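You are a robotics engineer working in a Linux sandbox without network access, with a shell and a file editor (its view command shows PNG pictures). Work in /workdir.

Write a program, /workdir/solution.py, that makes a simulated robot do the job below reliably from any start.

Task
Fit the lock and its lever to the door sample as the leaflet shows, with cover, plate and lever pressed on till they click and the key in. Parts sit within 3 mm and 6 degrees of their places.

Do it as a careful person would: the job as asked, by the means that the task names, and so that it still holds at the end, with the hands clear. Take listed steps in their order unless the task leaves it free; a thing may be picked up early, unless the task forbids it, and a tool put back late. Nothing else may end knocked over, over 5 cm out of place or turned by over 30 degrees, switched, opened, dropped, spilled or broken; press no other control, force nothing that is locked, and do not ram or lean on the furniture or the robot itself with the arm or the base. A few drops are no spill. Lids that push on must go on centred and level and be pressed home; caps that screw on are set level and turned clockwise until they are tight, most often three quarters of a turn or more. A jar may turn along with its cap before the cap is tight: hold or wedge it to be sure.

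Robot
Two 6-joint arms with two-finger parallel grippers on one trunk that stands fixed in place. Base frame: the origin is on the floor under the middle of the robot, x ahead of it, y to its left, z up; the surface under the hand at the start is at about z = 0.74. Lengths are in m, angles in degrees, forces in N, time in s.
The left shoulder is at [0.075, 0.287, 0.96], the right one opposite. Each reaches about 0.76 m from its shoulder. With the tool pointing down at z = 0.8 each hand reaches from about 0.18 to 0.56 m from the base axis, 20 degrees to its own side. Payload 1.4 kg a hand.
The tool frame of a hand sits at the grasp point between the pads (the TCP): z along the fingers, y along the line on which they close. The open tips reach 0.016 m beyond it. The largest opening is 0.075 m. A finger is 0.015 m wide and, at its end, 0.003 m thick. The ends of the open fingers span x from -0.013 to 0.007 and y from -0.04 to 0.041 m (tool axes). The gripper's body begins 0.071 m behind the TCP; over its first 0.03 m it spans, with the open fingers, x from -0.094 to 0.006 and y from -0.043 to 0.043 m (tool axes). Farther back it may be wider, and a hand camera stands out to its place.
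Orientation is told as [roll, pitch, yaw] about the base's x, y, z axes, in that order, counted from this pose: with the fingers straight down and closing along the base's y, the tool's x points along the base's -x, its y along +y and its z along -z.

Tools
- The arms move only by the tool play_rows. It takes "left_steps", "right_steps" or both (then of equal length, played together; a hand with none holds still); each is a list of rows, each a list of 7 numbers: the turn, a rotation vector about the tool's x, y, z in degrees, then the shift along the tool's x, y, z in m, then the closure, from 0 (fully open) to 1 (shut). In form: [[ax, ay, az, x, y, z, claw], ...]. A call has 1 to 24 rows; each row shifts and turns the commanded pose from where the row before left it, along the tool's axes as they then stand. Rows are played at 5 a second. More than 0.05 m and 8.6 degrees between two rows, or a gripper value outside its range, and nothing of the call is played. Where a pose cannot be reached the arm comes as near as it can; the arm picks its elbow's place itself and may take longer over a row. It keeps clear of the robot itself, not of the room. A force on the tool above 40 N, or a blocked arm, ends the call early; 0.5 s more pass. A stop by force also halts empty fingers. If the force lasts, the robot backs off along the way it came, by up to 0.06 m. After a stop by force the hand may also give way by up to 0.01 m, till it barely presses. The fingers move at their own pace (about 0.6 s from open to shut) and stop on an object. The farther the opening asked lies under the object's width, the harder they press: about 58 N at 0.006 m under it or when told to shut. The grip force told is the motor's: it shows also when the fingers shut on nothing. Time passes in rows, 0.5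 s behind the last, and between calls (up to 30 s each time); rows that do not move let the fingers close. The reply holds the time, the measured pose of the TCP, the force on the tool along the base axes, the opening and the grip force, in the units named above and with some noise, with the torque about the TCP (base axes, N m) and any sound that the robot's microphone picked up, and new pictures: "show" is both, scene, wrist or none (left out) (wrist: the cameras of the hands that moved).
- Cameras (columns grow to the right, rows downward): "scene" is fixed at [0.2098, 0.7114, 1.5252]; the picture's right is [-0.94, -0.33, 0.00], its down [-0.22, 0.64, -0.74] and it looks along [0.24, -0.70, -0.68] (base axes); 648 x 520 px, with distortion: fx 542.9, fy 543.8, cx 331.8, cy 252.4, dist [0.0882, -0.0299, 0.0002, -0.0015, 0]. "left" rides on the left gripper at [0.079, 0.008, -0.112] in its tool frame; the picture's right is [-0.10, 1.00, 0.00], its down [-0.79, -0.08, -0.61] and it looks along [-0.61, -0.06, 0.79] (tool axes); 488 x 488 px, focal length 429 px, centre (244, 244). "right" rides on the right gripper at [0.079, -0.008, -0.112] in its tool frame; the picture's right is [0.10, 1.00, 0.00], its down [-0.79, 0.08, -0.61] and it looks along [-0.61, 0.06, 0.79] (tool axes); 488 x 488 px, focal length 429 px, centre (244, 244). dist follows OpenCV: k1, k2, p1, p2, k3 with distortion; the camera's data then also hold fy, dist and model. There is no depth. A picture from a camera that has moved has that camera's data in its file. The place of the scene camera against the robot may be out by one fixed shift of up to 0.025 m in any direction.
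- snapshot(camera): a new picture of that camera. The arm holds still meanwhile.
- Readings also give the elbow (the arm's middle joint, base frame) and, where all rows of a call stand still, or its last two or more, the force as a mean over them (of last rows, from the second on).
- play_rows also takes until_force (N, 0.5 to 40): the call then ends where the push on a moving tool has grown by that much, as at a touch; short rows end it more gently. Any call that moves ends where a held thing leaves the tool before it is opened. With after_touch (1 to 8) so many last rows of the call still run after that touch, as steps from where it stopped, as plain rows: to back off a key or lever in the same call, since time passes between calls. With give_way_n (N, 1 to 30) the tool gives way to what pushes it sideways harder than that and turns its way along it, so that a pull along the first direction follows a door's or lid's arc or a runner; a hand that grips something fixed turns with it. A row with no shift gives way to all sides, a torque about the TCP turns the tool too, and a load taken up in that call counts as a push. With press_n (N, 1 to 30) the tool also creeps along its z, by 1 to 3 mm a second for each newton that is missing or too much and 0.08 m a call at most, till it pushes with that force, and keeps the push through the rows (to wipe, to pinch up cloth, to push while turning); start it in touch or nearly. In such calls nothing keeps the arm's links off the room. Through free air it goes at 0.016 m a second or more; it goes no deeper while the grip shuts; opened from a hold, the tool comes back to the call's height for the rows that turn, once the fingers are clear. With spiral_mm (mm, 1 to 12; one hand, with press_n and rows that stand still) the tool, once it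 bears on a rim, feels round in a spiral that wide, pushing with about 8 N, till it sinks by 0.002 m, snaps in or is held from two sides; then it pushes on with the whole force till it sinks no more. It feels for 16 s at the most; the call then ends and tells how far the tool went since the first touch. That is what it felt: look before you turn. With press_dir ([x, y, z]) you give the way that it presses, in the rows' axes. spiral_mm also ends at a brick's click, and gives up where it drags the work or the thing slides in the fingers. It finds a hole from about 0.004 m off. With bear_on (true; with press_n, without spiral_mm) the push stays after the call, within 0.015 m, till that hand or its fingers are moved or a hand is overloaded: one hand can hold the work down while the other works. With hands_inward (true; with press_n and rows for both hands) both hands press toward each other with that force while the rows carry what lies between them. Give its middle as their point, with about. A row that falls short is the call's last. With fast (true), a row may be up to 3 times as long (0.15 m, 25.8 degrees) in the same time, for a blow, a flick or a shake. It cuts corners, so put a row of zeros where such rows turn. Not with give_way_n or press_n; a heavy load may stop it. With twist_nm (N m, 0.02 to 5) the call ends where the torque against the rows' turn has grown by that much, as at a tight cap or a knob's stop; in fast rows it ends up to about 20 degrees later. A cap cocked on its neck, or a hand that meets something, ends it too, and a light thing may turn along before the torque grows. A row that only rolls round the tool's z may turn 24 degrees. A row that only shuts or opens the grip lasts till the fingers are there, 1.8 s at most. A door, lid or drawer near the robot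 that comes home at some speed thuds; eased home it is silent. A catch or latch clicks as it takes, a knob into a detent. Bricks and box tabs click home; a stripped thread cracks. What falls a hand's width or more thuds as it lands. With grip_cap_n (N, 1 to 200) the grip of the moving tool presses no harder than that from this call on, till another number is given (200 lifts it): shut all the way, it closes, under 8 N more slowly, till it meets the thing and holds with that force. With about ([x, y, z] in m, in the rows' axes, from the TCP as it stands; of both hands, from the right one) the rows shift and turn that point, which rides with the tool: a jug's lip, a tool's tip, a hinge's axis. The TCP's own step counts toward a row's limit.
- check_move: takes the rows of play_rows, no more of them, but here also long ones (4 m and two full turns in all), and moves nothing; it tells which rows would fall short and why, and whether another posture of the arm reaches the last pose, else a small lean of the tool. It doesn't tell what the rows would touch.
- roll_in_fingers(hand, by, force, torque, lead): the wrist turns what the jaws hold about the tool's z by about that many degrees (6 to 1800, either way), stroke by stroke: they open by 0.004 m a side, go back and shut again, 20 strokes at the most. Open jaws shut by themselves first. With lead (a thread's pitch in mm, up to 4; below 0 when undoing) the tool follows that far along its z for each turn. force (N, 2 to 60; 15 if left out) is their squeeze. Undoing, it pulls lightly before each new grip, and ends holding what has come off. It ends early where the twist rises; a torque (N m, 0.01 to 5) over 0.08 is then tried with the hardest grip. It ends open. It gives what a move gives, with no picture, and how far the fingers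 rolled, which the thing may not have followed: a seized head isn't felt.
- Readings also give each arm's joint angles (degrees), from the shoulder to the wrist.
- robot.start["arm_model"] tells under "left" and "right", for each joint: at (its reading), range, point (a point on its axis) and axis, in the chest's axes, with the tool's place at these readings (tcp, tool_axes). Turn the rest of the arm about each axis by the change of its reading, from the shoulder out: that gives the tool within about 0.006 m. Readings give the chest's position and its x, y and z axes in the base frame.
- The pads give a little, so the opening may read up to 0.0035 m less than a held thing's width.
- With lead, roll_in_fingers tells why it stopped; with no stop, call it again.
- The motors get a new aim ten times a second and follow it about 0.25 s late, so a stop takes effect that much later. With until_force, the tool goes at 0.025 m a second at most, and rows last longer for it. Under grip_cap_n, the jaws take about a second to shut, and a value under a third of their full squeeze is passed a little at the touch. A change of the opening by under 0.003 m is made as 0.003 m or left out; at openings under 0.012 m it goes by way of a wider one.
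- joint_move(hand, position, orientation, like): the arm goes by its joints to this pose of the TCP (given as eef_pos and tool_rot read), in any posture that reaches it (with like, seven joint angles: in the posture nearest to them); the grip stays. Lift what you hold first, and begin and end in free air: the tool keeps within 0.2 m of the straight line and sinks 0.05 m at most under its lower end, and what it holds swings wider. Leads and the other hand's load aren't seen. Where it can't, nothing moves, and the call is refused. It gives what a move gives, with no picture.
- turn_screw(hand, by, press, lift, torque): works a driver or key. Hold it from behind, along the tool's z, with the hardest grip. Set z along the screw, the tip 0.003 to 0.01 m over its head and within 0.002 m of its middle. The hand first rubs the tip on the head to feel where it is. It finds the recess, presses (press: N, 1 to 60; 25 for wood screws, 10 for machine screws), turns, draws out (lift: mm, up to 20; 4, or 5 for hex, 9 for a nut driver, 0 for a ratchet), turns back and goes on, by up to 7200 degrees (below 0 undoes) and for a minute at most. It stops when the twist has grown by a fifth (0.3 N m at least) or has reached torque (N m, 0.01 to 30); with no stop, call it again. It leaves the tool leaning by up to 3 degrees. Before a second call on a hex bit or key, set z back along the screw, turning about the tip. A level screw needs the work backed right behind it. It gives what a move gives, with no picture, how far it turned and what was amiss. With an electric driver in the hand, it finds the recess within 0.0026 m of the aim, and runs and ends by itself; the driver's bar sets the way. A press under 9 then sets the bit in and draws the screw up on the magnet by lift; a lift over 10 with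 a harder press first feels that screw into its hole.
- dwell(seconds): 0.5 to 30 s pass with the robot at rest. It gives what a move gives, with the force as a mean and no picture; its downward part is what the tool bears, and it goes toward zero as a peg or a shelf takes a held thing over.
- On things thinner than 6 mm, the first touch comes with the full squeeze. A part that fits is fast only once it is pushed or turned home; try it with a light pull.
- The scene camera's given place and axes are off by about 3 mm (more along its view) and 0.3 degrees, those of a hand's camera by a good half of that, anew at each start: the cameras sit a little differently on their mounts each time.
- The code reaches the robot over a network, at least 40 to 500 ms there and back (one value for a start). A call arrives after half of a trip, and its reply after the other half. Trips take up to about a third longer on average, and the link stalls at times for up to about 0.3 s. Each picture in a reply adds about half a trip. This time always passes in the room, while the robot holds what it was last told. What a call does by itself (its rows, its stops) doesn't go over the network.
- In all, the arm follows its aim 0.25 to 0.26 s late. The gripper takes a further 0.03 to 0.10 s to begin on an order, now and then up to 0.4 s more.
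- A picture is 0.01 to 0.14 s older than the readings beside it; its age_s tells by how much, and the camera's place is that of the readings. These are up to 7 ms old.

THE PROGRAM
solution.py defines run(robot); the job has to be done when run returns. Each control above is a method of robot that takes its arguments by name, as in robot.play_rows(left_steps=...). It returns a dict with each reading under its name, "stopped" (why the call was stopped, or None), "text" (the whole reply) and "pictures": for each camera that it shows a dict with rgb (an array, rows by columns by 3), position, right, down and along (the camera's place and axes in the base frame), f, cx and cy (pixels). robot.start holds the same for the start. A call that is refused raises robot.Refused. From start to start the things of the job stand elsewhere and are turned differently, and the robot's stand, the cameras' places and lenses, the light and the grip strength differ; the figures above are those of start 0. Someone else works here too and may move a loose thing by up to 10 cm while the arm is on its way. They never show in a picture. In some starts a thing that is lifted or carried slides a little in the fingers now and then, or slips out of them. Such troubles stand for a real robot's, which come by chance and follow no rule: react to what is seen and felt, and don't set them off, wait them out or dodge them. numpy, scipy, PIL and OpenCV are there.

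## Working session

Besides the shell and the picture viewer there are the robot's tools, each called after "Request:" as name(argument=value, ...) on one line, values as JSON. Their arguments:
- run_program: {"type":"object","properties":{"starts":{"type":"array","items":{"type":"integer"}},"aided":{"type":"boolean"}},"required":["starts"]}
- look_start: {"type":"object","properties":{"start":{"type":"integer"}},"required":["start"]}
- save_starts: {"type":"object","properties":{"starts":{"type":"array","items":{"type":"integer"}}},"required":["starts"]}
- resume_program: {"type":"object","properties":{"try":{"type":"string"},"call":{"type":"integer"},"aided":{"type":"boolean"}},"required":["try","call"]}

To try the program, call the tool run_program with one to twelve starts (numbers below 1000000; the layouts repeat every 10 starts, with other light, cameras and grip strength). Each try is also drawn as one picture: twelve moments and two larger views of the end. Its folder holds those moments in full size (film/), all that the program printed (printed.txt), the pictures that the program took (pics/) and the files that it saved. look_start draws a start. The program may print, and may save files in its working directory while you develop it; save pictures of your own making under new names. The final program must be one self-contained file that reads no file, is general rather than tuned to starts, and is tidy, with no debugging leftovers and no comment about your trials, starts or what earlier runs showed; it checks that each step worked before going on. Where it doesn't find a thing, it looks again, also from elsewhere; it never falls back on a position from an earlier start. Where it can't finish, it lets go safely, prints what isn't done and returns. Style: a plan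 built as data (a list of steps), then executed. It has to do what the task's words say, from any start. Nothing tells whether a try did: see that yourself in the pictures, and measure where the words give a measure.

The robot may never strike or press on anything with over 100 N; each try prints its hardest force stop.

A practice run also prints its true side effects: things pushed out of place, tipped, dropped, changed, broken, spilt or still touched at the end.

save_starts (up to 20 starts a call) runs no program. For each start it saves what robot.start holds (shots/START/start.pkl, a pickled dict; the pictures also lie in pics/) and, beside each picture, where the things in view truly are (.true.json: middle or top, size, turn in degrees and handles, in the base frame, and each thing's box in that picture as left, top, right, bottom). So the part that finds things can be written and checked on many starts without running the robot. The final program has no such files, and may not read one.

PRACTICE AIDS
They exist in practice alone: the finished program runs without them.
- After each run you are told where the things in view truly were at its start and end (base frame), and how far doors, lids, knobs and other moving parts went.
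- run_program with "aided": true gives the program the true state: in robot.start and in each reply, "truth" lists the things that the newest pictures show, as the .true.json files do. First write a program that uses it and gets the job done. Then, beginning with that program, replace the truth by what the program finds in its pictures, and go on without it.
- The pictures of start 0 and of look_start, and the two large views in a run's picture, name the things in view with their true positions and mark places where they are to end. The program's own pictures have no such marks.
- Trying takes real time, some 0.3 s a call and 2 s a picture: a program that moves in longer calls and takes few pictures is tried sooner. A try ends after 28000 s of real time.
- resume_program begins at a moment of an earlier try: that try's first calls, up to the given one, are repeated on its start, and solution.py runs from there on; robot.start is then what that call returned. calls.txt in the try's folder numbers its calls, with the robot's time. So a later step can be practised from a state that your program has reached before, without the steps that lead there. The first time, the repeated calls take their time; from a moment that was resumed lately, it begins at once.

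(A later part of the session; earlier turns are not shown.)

```bash
cd /workdir; ls runs/075_start141 runs/075_start141/pics | head -60; cat runs/075_start141/calls.txt | cut -c1-200; cat src/i_search.py
```

```text
runs/075_start141:
calls.txt
film
film.png
pics
printed.txt
solution.py

runs/075_start141/pics:
000_left.json
000_left.png
000_right.json
000_right.png
000_scene.json
000_scene.png
005_right.json
005_right.png
008_right.json
008_right.png
011_right.json
011_right.png
014_right.json
014_right.png
017_right.json
017_right.png
021_left.json
021_left.png
024_left.json
024_left.png
027_left.json
027_left.png
030_left.json
030_left.png
032_left.json
032_left.png
036_right.json
036_right.png
1 3.4 s play_rows
2 5.5 s play_rows
3 9.1 s play_rows
4 9.1 s snapshot
5 26.7 s play_rows
6 26.7 s snapshot
7 41.8 s play_rows
8 41.8 s snapshot
9 54.4 s play_rows
10 54.4 s snapshot
11 65.7 s play_rows
12 65.8 s snapshot
13 73.7 s play_rows
14 77.3 s play_rows
15 77.3 s snapshot
16 86.6 s play_rows
17 86.7 s snapshot
18 95.8 s play_rows
19 95.9 s snapshot
20 102.6 s play_rows
21 102.7 s snapshot
22 107.8 s play_rows
23 107.8 s snapshot
24 113.3 s play_rows
25 117.5 s play_rows
26 117.6 s snapshot
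27 121.3 s play_rows
28 123.5 s play_rows
29 128.2 s play_rows
30 129.1 s play_rows


# ---------------------------------------------------------------- looking

class Lookout:
    """Takes the cameras to where they see what is wanted."""

    SURVEY = [(0.33, -35, 0.33, 20), (0.42, -33, 0.26, 24), (0.33, 8, 0.33, 20), (0.2, 10, 0.27, 3), (0.2, -40, 0.27, 3)]
    SPOTS = np.array(list(product(np.arange(0.23, 0.72, 0.08), np.arange(-0.52, 0.53, 0.08), [TABLE + 0.02])))
    LENIENCE = 0.06

    def __init__(self, arms):
        self.arms, self.eyes, self.belief = arms, arms.eyes, arms.belief
        self.calibrated, self.strayed, self.leads = set(), set(), {}
        self.seen = np.zeros(len(self.SPOTS))

    def landmarks(self, picture):
        for name in ("door", "holder"):
            if name in self.eyes.shapes:
                self.eyes.see(picture, name, quality=0.5, count=45)

    def picture(self, hand):
        """Takes a picture and fits the landmarks in it."""
        picture = self.arms.picture(hand)
        self.landmarks(picture)
        return picture

    def look(self, hand, name, **options):
        return self.eyes.see(self.picture(hand), name, **options)

    def confirm(self, hand, name):
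        """Looks whether a thing is where it is believed to be. One on the table may have shifted or be turned."""
        picture = self.picture(hand)
        fit = self.eyes.see(picture, name, (spread(0.5, 0.3), spread(2, 1.5)), 0.4)
        if fit and name == "rose" and name in self.strayed:
            self.eyes.see_lookalikes(picture, name)
        doubtful = not fit or fit.quality < (0.66 if name == "cylinder" else 0.5)
        if doubtful and self.belief.parent[name] == "table" and name not in self.strayed:
            x, y = self.belief.local[name][:2, 3]
            if self.spot(picture, name, (x - 0.12, x + 0.12, y - 0.12, y + 0.12), fit.quality + 0.05 if fit else 0):
                return
        if not fit:
            raise Missing("the %s is not where it was" % name)

    def calibrate(self, picture):
        """Ties an arm's errors to the door sample by a first sight of it."""
        self.eyes.see_fingers(picture)
        fits = self.eyes.candidates(picture, "door", (0.4, 0.72, -0.2, 0.2))
        if not fits or not self.eyes.convincing("door", fits[0]):
            return
        if "door" in self.eyes.shapes:
            self.belief.learn(picture.camera, "door", fits[0].place, fits[0].information, fits[0].pull)
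        else:
            self.eyes.settle(picture, "door", fits[0])
            self.eyes.add("stand", stand_shape(), "door", np.eye(4), spread(0, 0))
        self.calibrated.add(picture.hand)

    def spot(self, picture, name, area=BENCH, quality=0.0, lenience=0.0):
        """Searches a picture for a thing that rests on the table and enters it if it is there. A near miss is kept as a lead."""
        if name == "cover" and "holder" not in self.eyes.shapes:
            return False
        blockers = [(shape, place, 0.008) for shape, place, _ in self.eyes.blockers(picture, name)]
        fits = [fit for fit in self.eyes.candidates(picture, name, area) if self.eyes.convincing(name, fit, self.LENIENCE)
                and fit.quality > quality and (name != "cover" or picture.unblocked(fit.place[None, :3, 3], blockers)[0])]
        note(picture, name, fits[0] if fits else Fit(np.eye(4)), -1)
        for fit in fits:
            x, y = (self.belief.between("table", picture.camera)[0] @ fit.place)[:2, 3]
            self.leads.setdefault(name, []).append((fit.quality, x, y))
        fits = [fit for fit in fits if self.eyes.convincing(name, fit, lenience)]
        if not fits:
            return False
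        self.eyes.settle(picture, name, fits[0])
        if name == "lock":
            self.eyes.add("rest", rest_shape(), "table", self.belief.local[name], spread(0, 0))
        if name == "holder":
            for key, (shape, place, droop) in ON_HOLDER.items():
                if self.belief.parent.get(key, "holder") == "holder":
                    self.eyes.add(key, shape(), "holder", pose(np.array(place) * MM, turn(Y, droop)), spread(0.6, 1.5))
        return True

    def view_from(self, hand, view):
        self.arms.park(partner(hand))
        self.arms.claw[hand] = 0.0
        self.arms.travel(hand, view)
        picture = self.arms.picture(hand)
        if hand in self.calibrated:
            self.landmarks(picture)
        else:
            self.calibrate(picture)
        return picture

    def scan(self, hand, view, names, area=BENCH, lenience=0.0):
        """Takes a picture from a viewpoint and searches it for those of the things that are not yet found."""
        view = self.arms.within_reach(hand, view)
        if not self.arms.admits(hand, view):
            return
        picture = self.view_from(hand, view)
        self.seen += self.sights(hand, view, self.SPOTS)
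        for name in names if hand in self.calibrated else ():
            if name not in self.eyes.shapes:
                self.spot(picture, name, area, lenience=lenience)
            elif name != "holder":
                self.eyes.see(picture, name, quality=0.55, count=self.eyes.kinds[name].least[1])

    def fixed_views(self):
        return [(hand, self.arms.polar(hand, *view)) for hand in HANDS[::-1] for view in self.SURVEY]

    def further_views(self, rank):
        """Yields views of the spots that were seen least; a higher rank gives views from other sides."""
        for _ in range(10):
            least = np.argmin(self.seen + 0.5 * np.linalg.norm(self.SPOTS[:, :2] - (0.4, 0), axis=1))
            self.seen[least] += 0.3
            yield from islice(self.viewpoints(self.SPOTS[least], 0.06), rank, rank + 1)

    def unfound(self, names):
        return [name for name in names if name not in self.eyes.shapes] + ["door"] * (len(self.calibrated) < 2)

    def survey(self, names):
        """Looks round with both hands, and closer at what is like them, till all these things are found."""
        self.leads = {}
        fixed = self.fixed_views()
        for views in (fixed, self.further_views(0), self.further_views(1), fixed, self.further_views(2)):
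            for hand, view in views:
                self.scan(hand, view, names)
                if not self.unfound(names):
                    return
            for name in self.unfound(names):
                if name in self.leads:
                    self.search_round(name, *max(self.leads[name])[1:], 0.04)
                    del self.leads[name]
            if not self.unfound(names):
                return
        raise Hopeless("could not find the " + ", ".join(self.unfound(names)))

    def sights(self, hand, tool, points):
        """How well the hand's camera would see each of these points from a pose of the tool."""
        mount = self.belief.local[hand + " camera"]
        seen, eye = carry(inv(tool @ mount), points), (tool @ mount)[:3, 3]
        free = (np.abs(seen[:, :2]).max(1) < 0.48 * seen[:, 2]) & (seen[:, 2] > 0.1)
        free &= ~finger_shape(Arms.OPEN).hides(carry(inv(tool), points), mount[:3, 3], 0.006)
        for shape, place in self.arms.obstacles(hand):
            free &= ~shape.hides(carry(inv(place), points), carry(inv(place), eye))
        return free * np.minimum(0.3 / np.linalg.norm(seen, axis=1), 1) ** 3

    def viewpoints(self, target, scatter, line=None):
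        """Yields hands and poses from which the cameras see the region round a point, from above or along a line."""
        views = []
        for hand in HANDS:
            mount = self.belief.local[hand + " camera"]
            bearing = np.degrees(np.arctan2(*(target - self.arms.chains[hand].base)[1::-1]))
            for swing, lean, distance in product(range(-90, 91, 30), range(-15, 46, 15), (0.25, 0.32, 0.42)):
                axes = downward(bearing + swing, lean)
                tool = pose(target - axes @ carry(mount, distance * unit((0, -0.2, 1))), axes)
                if self.arms.margin(hand, tool) > 5 and tool[2, 3] > TABLE + 0.125:
                    views.append((hand, tool, unit((tool @ mount)[:3, 3] - target)))
        points = target + np.random.default_rng(0).normal(size=(60, 3)) * (scatter, scatter, 0)
        sights = np.array([self.sights(hand, tool, points) for hand, tool, _ in views]).reshape(-1, len(points))
        unseen = np.ones(len(points))
        fresh = np.array([side[2] if line is None else (side @ line) ** 4 for _, _, side in views])
        while (sights @ unseen * fresh).any():
            best = np.argmax(sights @ unseen * fresh)
            hand, tool, side = views[best]
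            fresh[best] = 0
            if self.arms.admits(hand, tool, 0.025):
                unseen *= 1 - 0.5 * sights[best]
                fresh *= [1 - 0.8 * max(side @ view[2], 0) ** 8 for view in views]
                yield hand, tool

    def search_round(self, name, x, y, reach):
        """Searches round a place from several sides, with ever more lenience. Tells whether the thing was found."""
        views = self.viewpoints(np.array([x, y, TABLE + 0.02]), 0.45 * reach)
        for lenience, (hand, view) in zip(np.linspace(0, self.LENIENCE, 5), views):
            self.scan(hand, view, [name], (x - reach, x + reach, y - reach, y + reach), lenience)
            if name in self.eyes.shapes:
                return True
        return False

    def find_again(self, name):
        """Searches round its old place for a thing that may have been set elsewhere. Tells whether it was found."""
        x, y = self.belief.between("table", name)[0][:2, 3]
        for key in [name] + [key for key in ON_HOLDER if self.belief.parent[key] == name]:
            self.eyes.shapes.pop(key, None)
        return self.search_round(name, x, y, 0.16)

    def hunt(self, name, stray, homes):
        """Searches for a part that may lie anyhow: round where it was, at what looks like it, and ever farther off."""
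        table, kept = self.belief.place("table"), [self.belief.between("table", name)[0]]
        homes = [*homes, ("table", kept[0])]
        last = target = carry(kept[0], stray.shape.middle) * (1, 1, 0) + 0.02 * Z
        self.eyes.shapes.pop(name, None)
        self.belief.loosen("holder", spread((1.5, 1.5, 0), (0, 0, 1)))
        hunt = Hunt(self.eyes, name, stray, max(last[0] + 0.07, 0.68))
        views = self.viewpoints(carry(table, target), 0.05)
        seen, leads, line = np.zeros(len(self.SPOTS)), [], None
        for count in [3] + [2] * 15:
            for hand, view in islice(views, count):
                picture = self.view_from(hand, view)
                if "rest" in self.eyes.shapes:
                    self.eyes.see(picture, "rest", (spread(0.5, 0.3), spread((8, 8, 0.1), (0.1, 0.1, 5))), 0.58, 80)
                hunt.add(picture)
                seen += self.sights(hand, view, self.SPOTS)
            sighting = hunt.best(hunt.guesses(target) + kept, homes) if hunt.views else Sighting(np.eye(4))
            middle = carry(sighting.place, stray.shape.middle)
            note("HUNT", name, middle / MM, sighting.place[2, :3] * 10, "merit %.0f q %.2f clear %d afloat %.1f proof %.1f" % (sighting.merit, sighting.quality, sighting.clear, sighting.afloat / MM, sighting.proof), sighting.home and sighting.home[0])
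            repeats = sum(np.linalg.norm(middle - lead) < 0.03 for lead in leads)
            if sighting.fitting() and sighting.proof > 0.5 - 0.15 * repeats:
                return self.enter(name, stray, sighting)
            if sighting.promising() and repeats < 3 + 2 * sighting.fitting():
                leads.append(middle)
                aim, kept = middle, [sighting.place]
            else:
                least = np.argmin(seen + 4 * np.linalg.norm(self.SPOTS[:, :2] - last[:2], axis=1))
                seen[least] += 0.5
                aim, kept = carry(inv(table), self.SPOTS[least]), []
            if np.linalg.norm(aim - target) > 0.03 or sighting.fitting() and line is None:
                line = (table @ sighting.place)[:3, 2] if sighting.fitting() else None
                target, views = aim, self.viewpoints(carry(table, aim), 0.02 if kept else 0.06, line)
        raise Hopeless("the %s is lost" % name)

    def enter(self, name, stray, sighting):
        """Takes a sighting into the belief. A rest that the part would lie in must have been knocked away."""
        place = shifted(sighting.place, -sighting.afloat * Z)
        if place[:3, 2] @ (0.3, 0, 1) < 0:
            place = place @ stray.reversal
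        self.eyes.add(name, stray.shape, *(sighting.home or ("table", place)), spread(1.5, 2))
        self.strayed.add(name)
        if "rest" in self.eyes.shapes and gap(stray.shape, place, self.eyes.shapes["rest"], self.belief.local["rest"]) < -0.004:
            del self.eyes.shapes["rest"]
```

View /workdir/runs/075_start141/film.png

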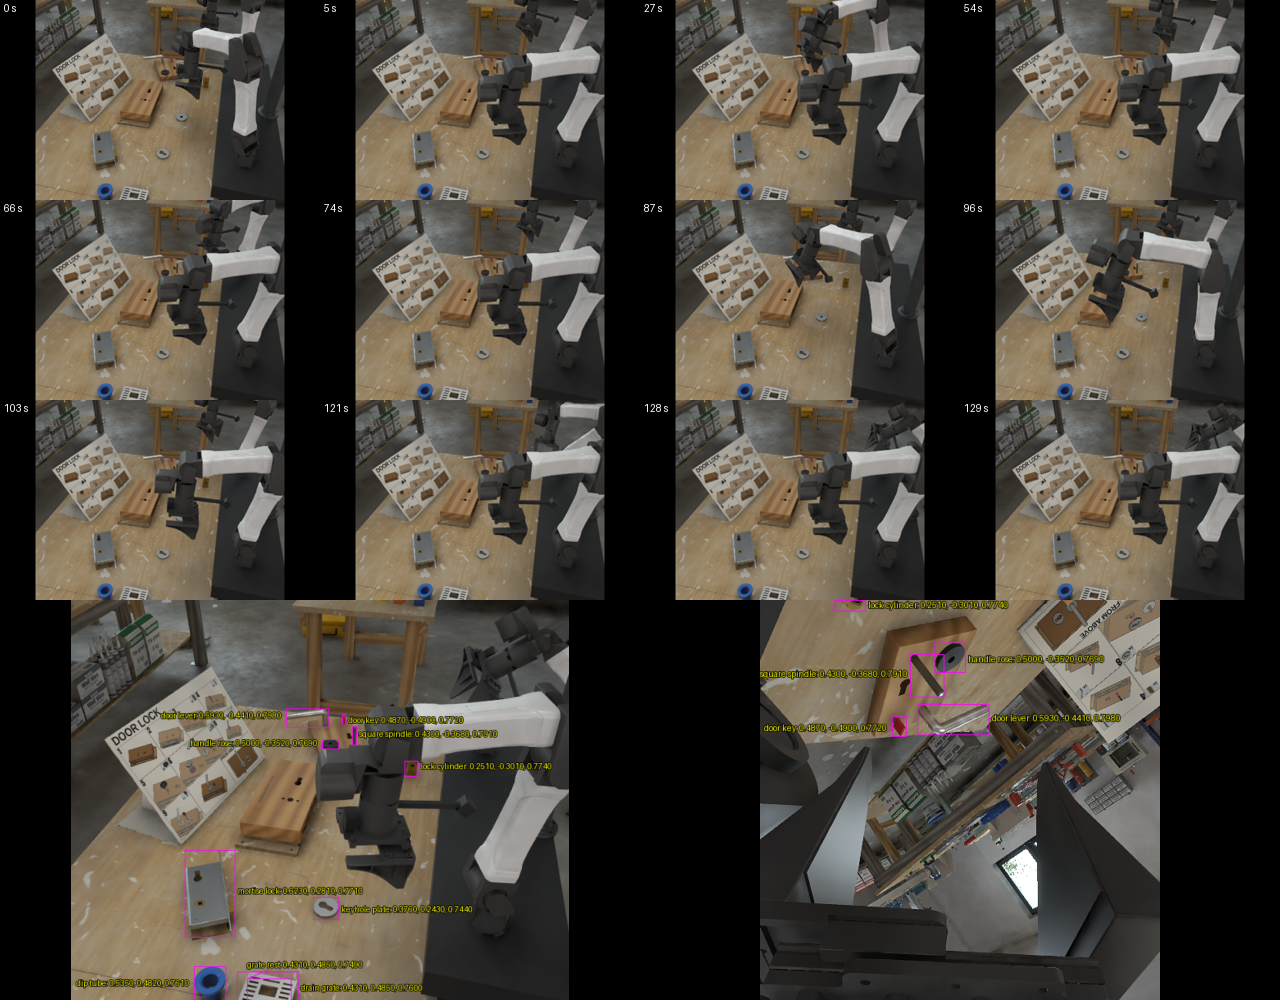

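View /workdir/runs/075_start146/film.png

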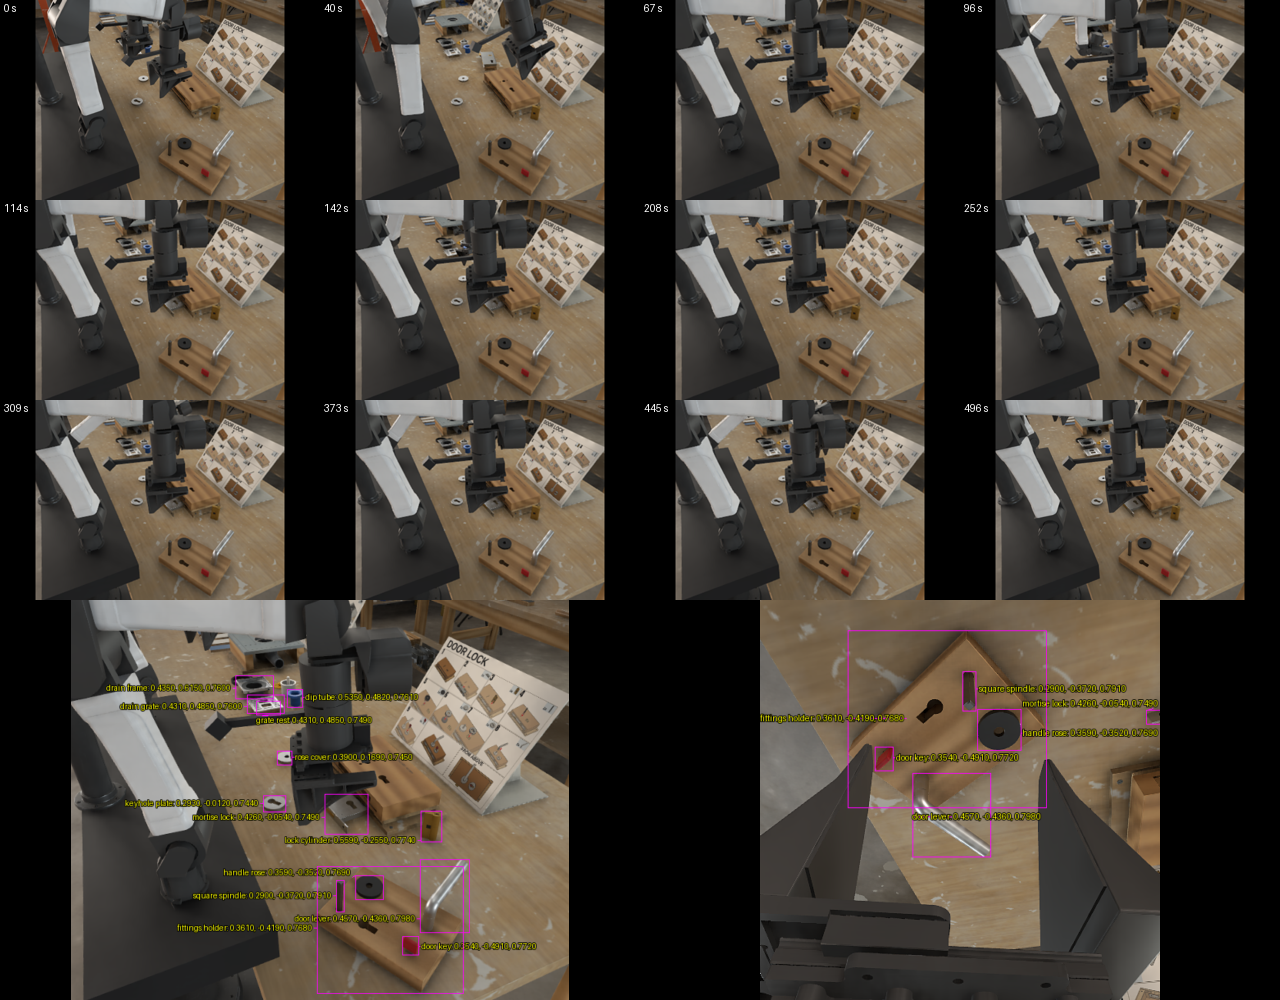

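```bash
cd /workdir && cp solution.py tmp/fallback2.py && cat src/g_arms.py
```

```text
# ---------------------------------------------------------------- moving

class Setback(Exception):
    """A step did not go as it should."""


class Missing(Setback):
    """A thing is not where it was believed to be."""


class Moved(Setback):
    """A thing was found away from where it was believed to be."""


class Hopeless(Setback):
    """Beginning the step again would not help."""


def downward(azimuth, lean):
    """Tool axes with level closing: straight down, leaned forward by some degrees, turned to an azimuth."""
    return turn(Z, azimuth) @ turn(Y, -lean) @ np.diag([-1.0, 1, -1])


def eased(count):
    """Shares of a way for rows that start and stop gently."""
    t = np.arange(1, count + 1) / count
    return t - 0.6 * np.sin(2 * np.pi * t) / (2 * np.pi)


class Arms:
    """Moves the hands to true poses along ways that are clear of all that is known.

    The joints are springs with friction. So an arm's aim leads its joints by what its load and
    the wanted push bend them, by a learnt bias and by the play that friction leaves.
    """

    OPEN = 0.075
    HOME = (0.19, 20, 0.28, 3)
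    PLAY = np.array([0.35, 0.65, 0.55, 0.6, 0.6, 0.45])
    TRAIL = np.array([0.2, 0.3, 0.12, 0.2, 0.28, 0.2])
    MOST_BIAS = 3.0

    def __init__(self, robot, eyes):
        self.robot, self.eyes, self.belief = robot, eyes, eyes.belief
        self.chains = self.belief.chains
        self.claw = {hand: 0.0 for hand in HANDS}
        self.held = {hand: None for hand in HANDS}
        self.width = {hand: 0.0 for hand in HANDS}
        self.clicks, self.hindrances = 0, 0
        self.weight = {hand: (0.0, 0 * Z) for hand in HANDS}
        self.bias = {hand: np.zeros(6) for hand in HANDS}
        self.idle_bias, self.trail = dict(self.bias), dict(self.bias)
        self.push = {hand: 0 * Z for hand in HANDS}
        self.point = dict(self.push)
        self.aim = {hand: self.belief.q[hand].copy() for hand in HANDS}
        self.absorb(robot.start)

    def absorb(self, reply):
        for hand in HANDS:
            self.belief.moved(hand, read_pose(reply, hand), self.trail[hand])
            self.belief.give[hand] = self.aim[hand] - self.belief.q[hand] - self.bias[hand]
            self.eyes.opening[hand] = reply[hand + "_gripper_width"]
        return reply

    def listen(self, reply):
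        """Counts the parts that have clicked home and have not popped out again."""
        heard = " ".join(line for line in reply["text"].splitlines() if line.startswith("heard"))
        self.clicks += heard.count("snap") + heard.count("click") - heard.count("pop")

    def send(self, hand, rows):
        """Plays rows and makes sure that what was held is still there. Tells whether the arm went unhindered."""
        reply = self.absorb(self.robot.play_rows(**{hand + "_steps": rows}))
        self.listen(reply)
        q, cut_short = self.belief.q[hand], reply["stopped"] or "out of reach" in reply["text"]
        if cut_short:
            self.aim[hand] = q if reply["stopped"] else self.steady(hand, q)
            self.push[hand], self.idle_bias[hand] = 0 * Z, None
            self.absorb(reply)
        for holder, name in self.held.items():
            if name and ("left the tool" in (reply["stopped"] or "") or self.eyes.opening[holder] < 0.4 * self.width[holder]):
                self.release(holder, "table")
                raise Setback("the %s slipped out of the fingers" % name)
        self.hindrances = self.hindrances + 1 if cut_short or "leant on" in reply["text"] else 0
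        if self.hindrances > 3:
            self.hindrances = 0
            raise Setback("the %s arm is hindered again and again" % hand)
        return not self.hindrances

    def release(self, hand, parent):
        """Takes note that the hand no longer bears what it held."""
        self.belief.hang(self.held[hand], parent)
        self.held[hand], self.width[hand] = None, 0.0
        self.weight[hand] = 0.0, 0 * Z
        if self.idle_bias[hand] is not None:
            self.bias[hand] = self.idle_bias[hand]

    def picture(self, hand):
        reply = self.robot.snapshot(camera=hand)
        self.listen(reply)
        return self.eyes.open_picture(hand, reply["pictures"][hand])

    def as_read(self, hand, q):
        """What the joints will read in free air when they truly stand so."""
        weight, middle = self.weight[hand]
        q = q - self.belief.offsets(hand, q)
        return q + FLEX * self.bending(hand, q, weight * Z, middle) if weight else q

    def margin(self, hand, tool):
        chain = self.chains[hand]
        return chain.margin(chain.joints(tool) - np.degrees(self.belief.errors[hand][:6]))

    def within_reach(self, hand, tool, most=10):
        """The pose leaned about its TCP as little as it takes to keep off the joints' limits."""
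        across = np.cross(Z, unit((tool[:3, 3] - self.chains[hand].base) * (1, 1, 0)))
        leaned = [pose(tool[:3, 3], turn(across, lean) @ tool[:3, :3]) for lean in sorted(range(-most, most + 1), key=abs)]
        return next((option for option in leaned if self.margin(hand, option) > 4), tool)

    def bending(self, hand, q, force, point, torque=0 * Z):
        """The degrees by which the joints give when the tool bears with a force at one of its points."""
        tool, points, lines = self.chains[hand].links(q + np.degrees(self.belief.errors[hand][:6]))
        return np.degrees((np.cross(lines, carry(tool, point) - points) @ force + lines @ torque) / STIFFNESS)

    def steady(self, hand, q):
        """The aim that holds the arm at these joints in free air."""
        weight, middle = self.weight[hand]
        return q + self.bias[hand] + self.bending(hand, q, weight * Z, middle)

    def weigh(self, hand, middle):
        """Learns the weight of what the hand carries from how far the arm sags."""
        q = self.belief.q[hand]
        per_newton = self.bending(hand, q, Z, middle) / self.PLAY
        if self.idle_bias[hand] is not None:
            sag = (self.aim[hand] - q - self.idle_bias[hand]) / self.PLAY
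            self.weight[hand] = per_newton @ sag / (per_newton @ per_newton), middle
            self.bias[hand] = self.idle_bias[hand]
        return self.weight[hand][0]

    def lag(self, hand):
        return self.aim[hand] - self.steady(hand, self.belief.q[hand])

    def rows(self, hand, before, aim):
        """The rows that lead from one aim to another, each with the aim that it ends at."""
        step = six_of(inv(self.chains[hand].tool(before)) @ self.chains[hand].tool(aim))
        if np.linalg.norm(step[:3]) < 0.04 and np.linalg.norm(step[3:]) < np.radians(7):
            return [([*np.degrees(step[3:]).tolist(), *step[:3].tolist(), self.claw[hand]], aim)]
        return self.rows(hand, before, (before + aim) / 2) + self.rows(hand, (before + aim) / 2, aim)

    def play(self, hand, aims, free=True):
        """Plays rows through these aims. In free air, what friction can't explain goes into the bias."""
        limits = self.chains[hand].limits
        aims = [self.aim[hand], *np.clip(aims, limits[:, 0] + 1, limits[:, 1] - 1)]
        rows, reached = zip(*[row for before, aim in zip(aims, aims[1:]) for row in self.rows(hand, before, aim)])
        for first in range(0, len(rows), 24):
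            self.aim[hand] = reached[first:first + 24][-1]
            if not self.send(hand, list(rows[first:first + 24])):
                return False
        if free:
            lag = self.lag(hand) - self.trail[hand]
            bias = self.bias[hand] + lag - 0.45 * np.clip(lag, -self.PLAY, self.PLAY)
            self.bias[hand] = np.clip(bias, -self.MOST_BIAS, self.MOST_BIAS)
            self.aim[hand] = self.aim[hand] + self.bias[hand] - bias
        return True

    def follow(self, hand, path, force=0 * Z, point=0 * Z, free=True):
        """Leads the joints along a path of readings, while a point of the tool comes to bear with a force."""
        aims, before = [], self.belief.q[hand]
        lag, bearing = self.trail[hand], point if force.any() else self.point[hand]
        for q, push in zip(path, np.linspace(self.push[hand], force, len(path) + 1)[1:]):
            lag = np.clip(lag + 1.5 * (q - before), -self.TRAIL, self.TRAIL)
            aims.append(self.steady(hand, q) + lag + (1 + FLEX) * self.bending(hand, q, push, bearing))
            before = q
        self.trail[hand], self.push[hand], self.point[hand] = lag, force, point
        return self.play(hand, aims, free and not force.any())

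    def shove(self, hand, force):
        """Adds a force to the push for a moment."""
        harder = self.aim[hand] + (1 + FLEX) * self.bending(hand, self.belief.q[hand], force, self.point[hand])
        return self.play(hand, [harder, harder, self.aim[hand]], free=False)

    def span(self, hand):
        """The opening that the fingers have, or are about to have."""
        return self.width[hand] or self.OPEN * (1 - self.claw[hand])

    def fingers(self, hand, opening):
        self.claw[hand] = float(np.clip(1 - opening / self.OPEN, 0, 1))
        self.play(hand, [self.aim[hand]] * 3, free=False)
        return self.eyes.opening[hand]

    def insist(self, hand, poses):
        """Makes sure that these poses are within reach and that the last one keeps the arm off platform and table."""
        chain, now = self.chains[hand], self.belief.joints(hand)
        path = chain.joints(np.array(poses))
        margins = [chain.margin(self.as_read(hand, q)) for q in (now, *path)]
        rooms = [self.room(self.bodies(hand, q, self.span(hand), None, False), [(platform_shape(), np.eye(4))], limit=0)
                 for q in (now, path[-1])]
        if min(margins) < min(margins[0], 0) - 1.5 or rooms[1] < min(rooms[0] - 0.0003, -0.006):
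            note("INSIST", min(margins), rooms)
            raise Setback("the %s hand cannot reach where it is needed" % hand)

    def trace(self, hand, poses, **options):
        """Goes through these poses, a row for each."""
        self.insist(hand, poses)
        return self.follow(hand, [self.as_read(hand, self.chains[hand].joints(tool)) for tool in poses], **options)

    def glide(self, hand, tool, pace=0.012, rows=2, **options):
        """Goes in a straight line, by about `pace` a row."""
        start = self.belief.place(hand)
        distance, angle = apart(start, tool)
        spin = rotvec(inv(start) @ tool)
        shares = eased(rows + int(max(distance / pace, angle / 3.5)))
        poses = [shifted(start @ pose(axes=rot(t * spin)), t * (tool - start)[:3, 3]) for t in shares]
        return self.trace(hand, poses, **options)

    def reach(self, hand, tool, pace=0.012):
        """Glides through free air till the tool is about there."""
        for _ in range(4):
            distance, angle = apart(self.belief.place(hand), tool)
            if distance < 0.006 and angle < 2:
                return
            self.glide(hand, tool, pace)

    # -- room

    def bodies(self, hand, q, opening, load, tips=True):
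        """The shapes of hand, forearm, wrist and a load given as (shape, pose in the tool), where these joints put them."""
        tool, points, lines = self.chains[hand].links(q)
        links = (forearm_shape(), points[3], unit(points[2] - points[3])), (wrist_shape(), points[4], lines[4])
        arm = [(shape, pose(point, np.c_[np.cross(lines[3], axis), lines[3], axis])) for shape, point, axis in links]
        return [(hand_shape(opening, tips), tool), *arm] + ([(load[0], tool @ load[1])] if load else [])

    def load(self, hand):
        name = self.held[hand]
        return name and (self.eyes.shapes[name], self.belief.local[name])

    def obstacles(self, hand, without=()):
        names = [name for name in self.eyes.shapes if name not in (*without, *self.held.values())]
        return [(self.eyes.shapes[name], self.belief.place(name)) for name in names]

    def other_arm(self, hand):
        other = partner(hand)
        return self.bodies(other, self.belief.joints(other), self.eyes.opening[other], self.load(other))

    def room(self, bodies, obstacles, table=True, limit=0.03):
        """The least room between these bodies and the obstacles, up to a limit."""
        least = limit
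        for shape, place in bodies:
            if table:
                least = min(least, carry(inv(self.belief.place("table")) @ place, shape.cloud)[:, 2].min())
            least = min([least] + [gap(shape, place, *obstacle, limit) for obstacle in obstacles])
        return least

    def admits(self, hand, tool, room=0.01, also=()):
        """Whether the open hand reaches a pose and has this much room there."""
        bodies = self.bodies(hand, self.chains[hand].joints(tool), self.OPEN, self.load(hand))
        return self.margin(hand, tool) > 3 and self.room(bodies, [*self.obstacles(hand), *also], limit=room) >= room

    def up(self):
        return self.belief.place("table")[:3, 2]

    def raised(self, hand, q, degrees):
        """Joints that swing the arm up from the shoulder and keep the tool's pitch as far as they can."""
        return q + (0, -degrees, 0, min(degrees, max(self.chains[hand].limits[3, 1] - 6 - q[3], 0)), 0, 0)

    def route(self, hand, goal):
        """Joint waypoints to a goal; the way is lifted as much as it takes to be clear."""
        start = self.belief.joints(hand)
        obstacles = self.obstacles(hand) + self.other_arm(hand)
        opening = max(self.eyes.opening[hand], self.span(hand))

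        def room(q):
            return self.room(self.bodies(hand, q, opening, self.load(hand)), obstacles)
        ends = [(q, min(room(q), 0.025) - 0.003) for q in (start, goal)]
        best = (-np.inf, None)
        for first, last in ((0, 0), (3, 3), (6, 6), (9, 9), (12, 12), (18, 6), (6, 18), (20, 20), (30, 30), (42, 42)):
            way = [start, self.raised(hand, start, first), self.raised(hand, goal, last), goal]
            worst = np.inf
            for a, b in zip(way, way[1:]):
                for q in np.linspace(a, b, 2 + int(np.abs((b - a) * (1, 1, 0.7, 0.5, 0.4, 0.4)).max() / 3))[1:]:
                    needed = min([0.022] + [near + 0.0015 * np.abs(q - end).max() for end, near in ends])
                    worst = min(worst, room(q) - needed) if worst > best[0] else worst
            if worst > best[0]:
                best = worst, way
            if worst >= 0:
                break
        if best[0] < -0.014:
            raise Setback("no clear way for the %s hand" % hand)
        return best[1]

    def travel(self, hand, tool):
        """Goes through free air by the joints. If it is hindered, it backs off upward and sets out once more."""
        chain = self.chains[hand]
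        self.insist(hand, [tool])
        for _ in range(2):
            way = [self.as_read(hand, q) for q in self.route(hand, chain.joints(tool))]
            fine = np.vstack([np.linspace(a, b, 40) for a, b in zip(way, way[1:])])
            poses = [chain.tool(q) for q in fine]
            costs = np.cumsum([0] + [max(np.divide(apart(a, b), (0.028, 4.8))) + 1e-9 for a, b in zip(poses, poses[1:])])
            marks = eased(2 + int(costs[-1])) * costs[-1]
            path = list(np.array([np.interp(marks, costs, column) for column in fine.T]).T)
            if self.follow(hand, path + path[-1:]) or apart(self.belief.place(hand), tool)[0] < 0.015:
                return self.reach(hand, tool)
            self.rise(hand, 0.04)
        raise Setback("the %s arm was hindered on its way" % hand)

    def rise(self, hand, height):
        self.reach(hand, self.within_reach(hand, shifted(self.belief.place(hand), height * Z), 20), 0.006)

    def draw_back(self, hand, length):
        self.reach(hand, self.within_reach(hand, self.belief.place(hand) @ pose(-length * Z)), 0.008)

    def polar(self, hand, radius, azimuth, height, lean):
        """A tool pose by its distance from the arm's base and its azimuth, counted outward."""
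        azimuth *= 1 if hand == "left" else -1
        place = self.chains[hand].base * (1, 1, 0) + turn(Z, azimuth) @ (radius, 0, TABLE + height)
        return pose(place, downward(azimuth, lean))

    def parked(self, hand):
        return apart(self.belief.place(hand), self.polar(hand, *self.HOME))[0] < 0.03

    def park(self, hand):
        if not self.parked(hand):
            self.travel(hand, self.polar(hand, *self.HOME))
```

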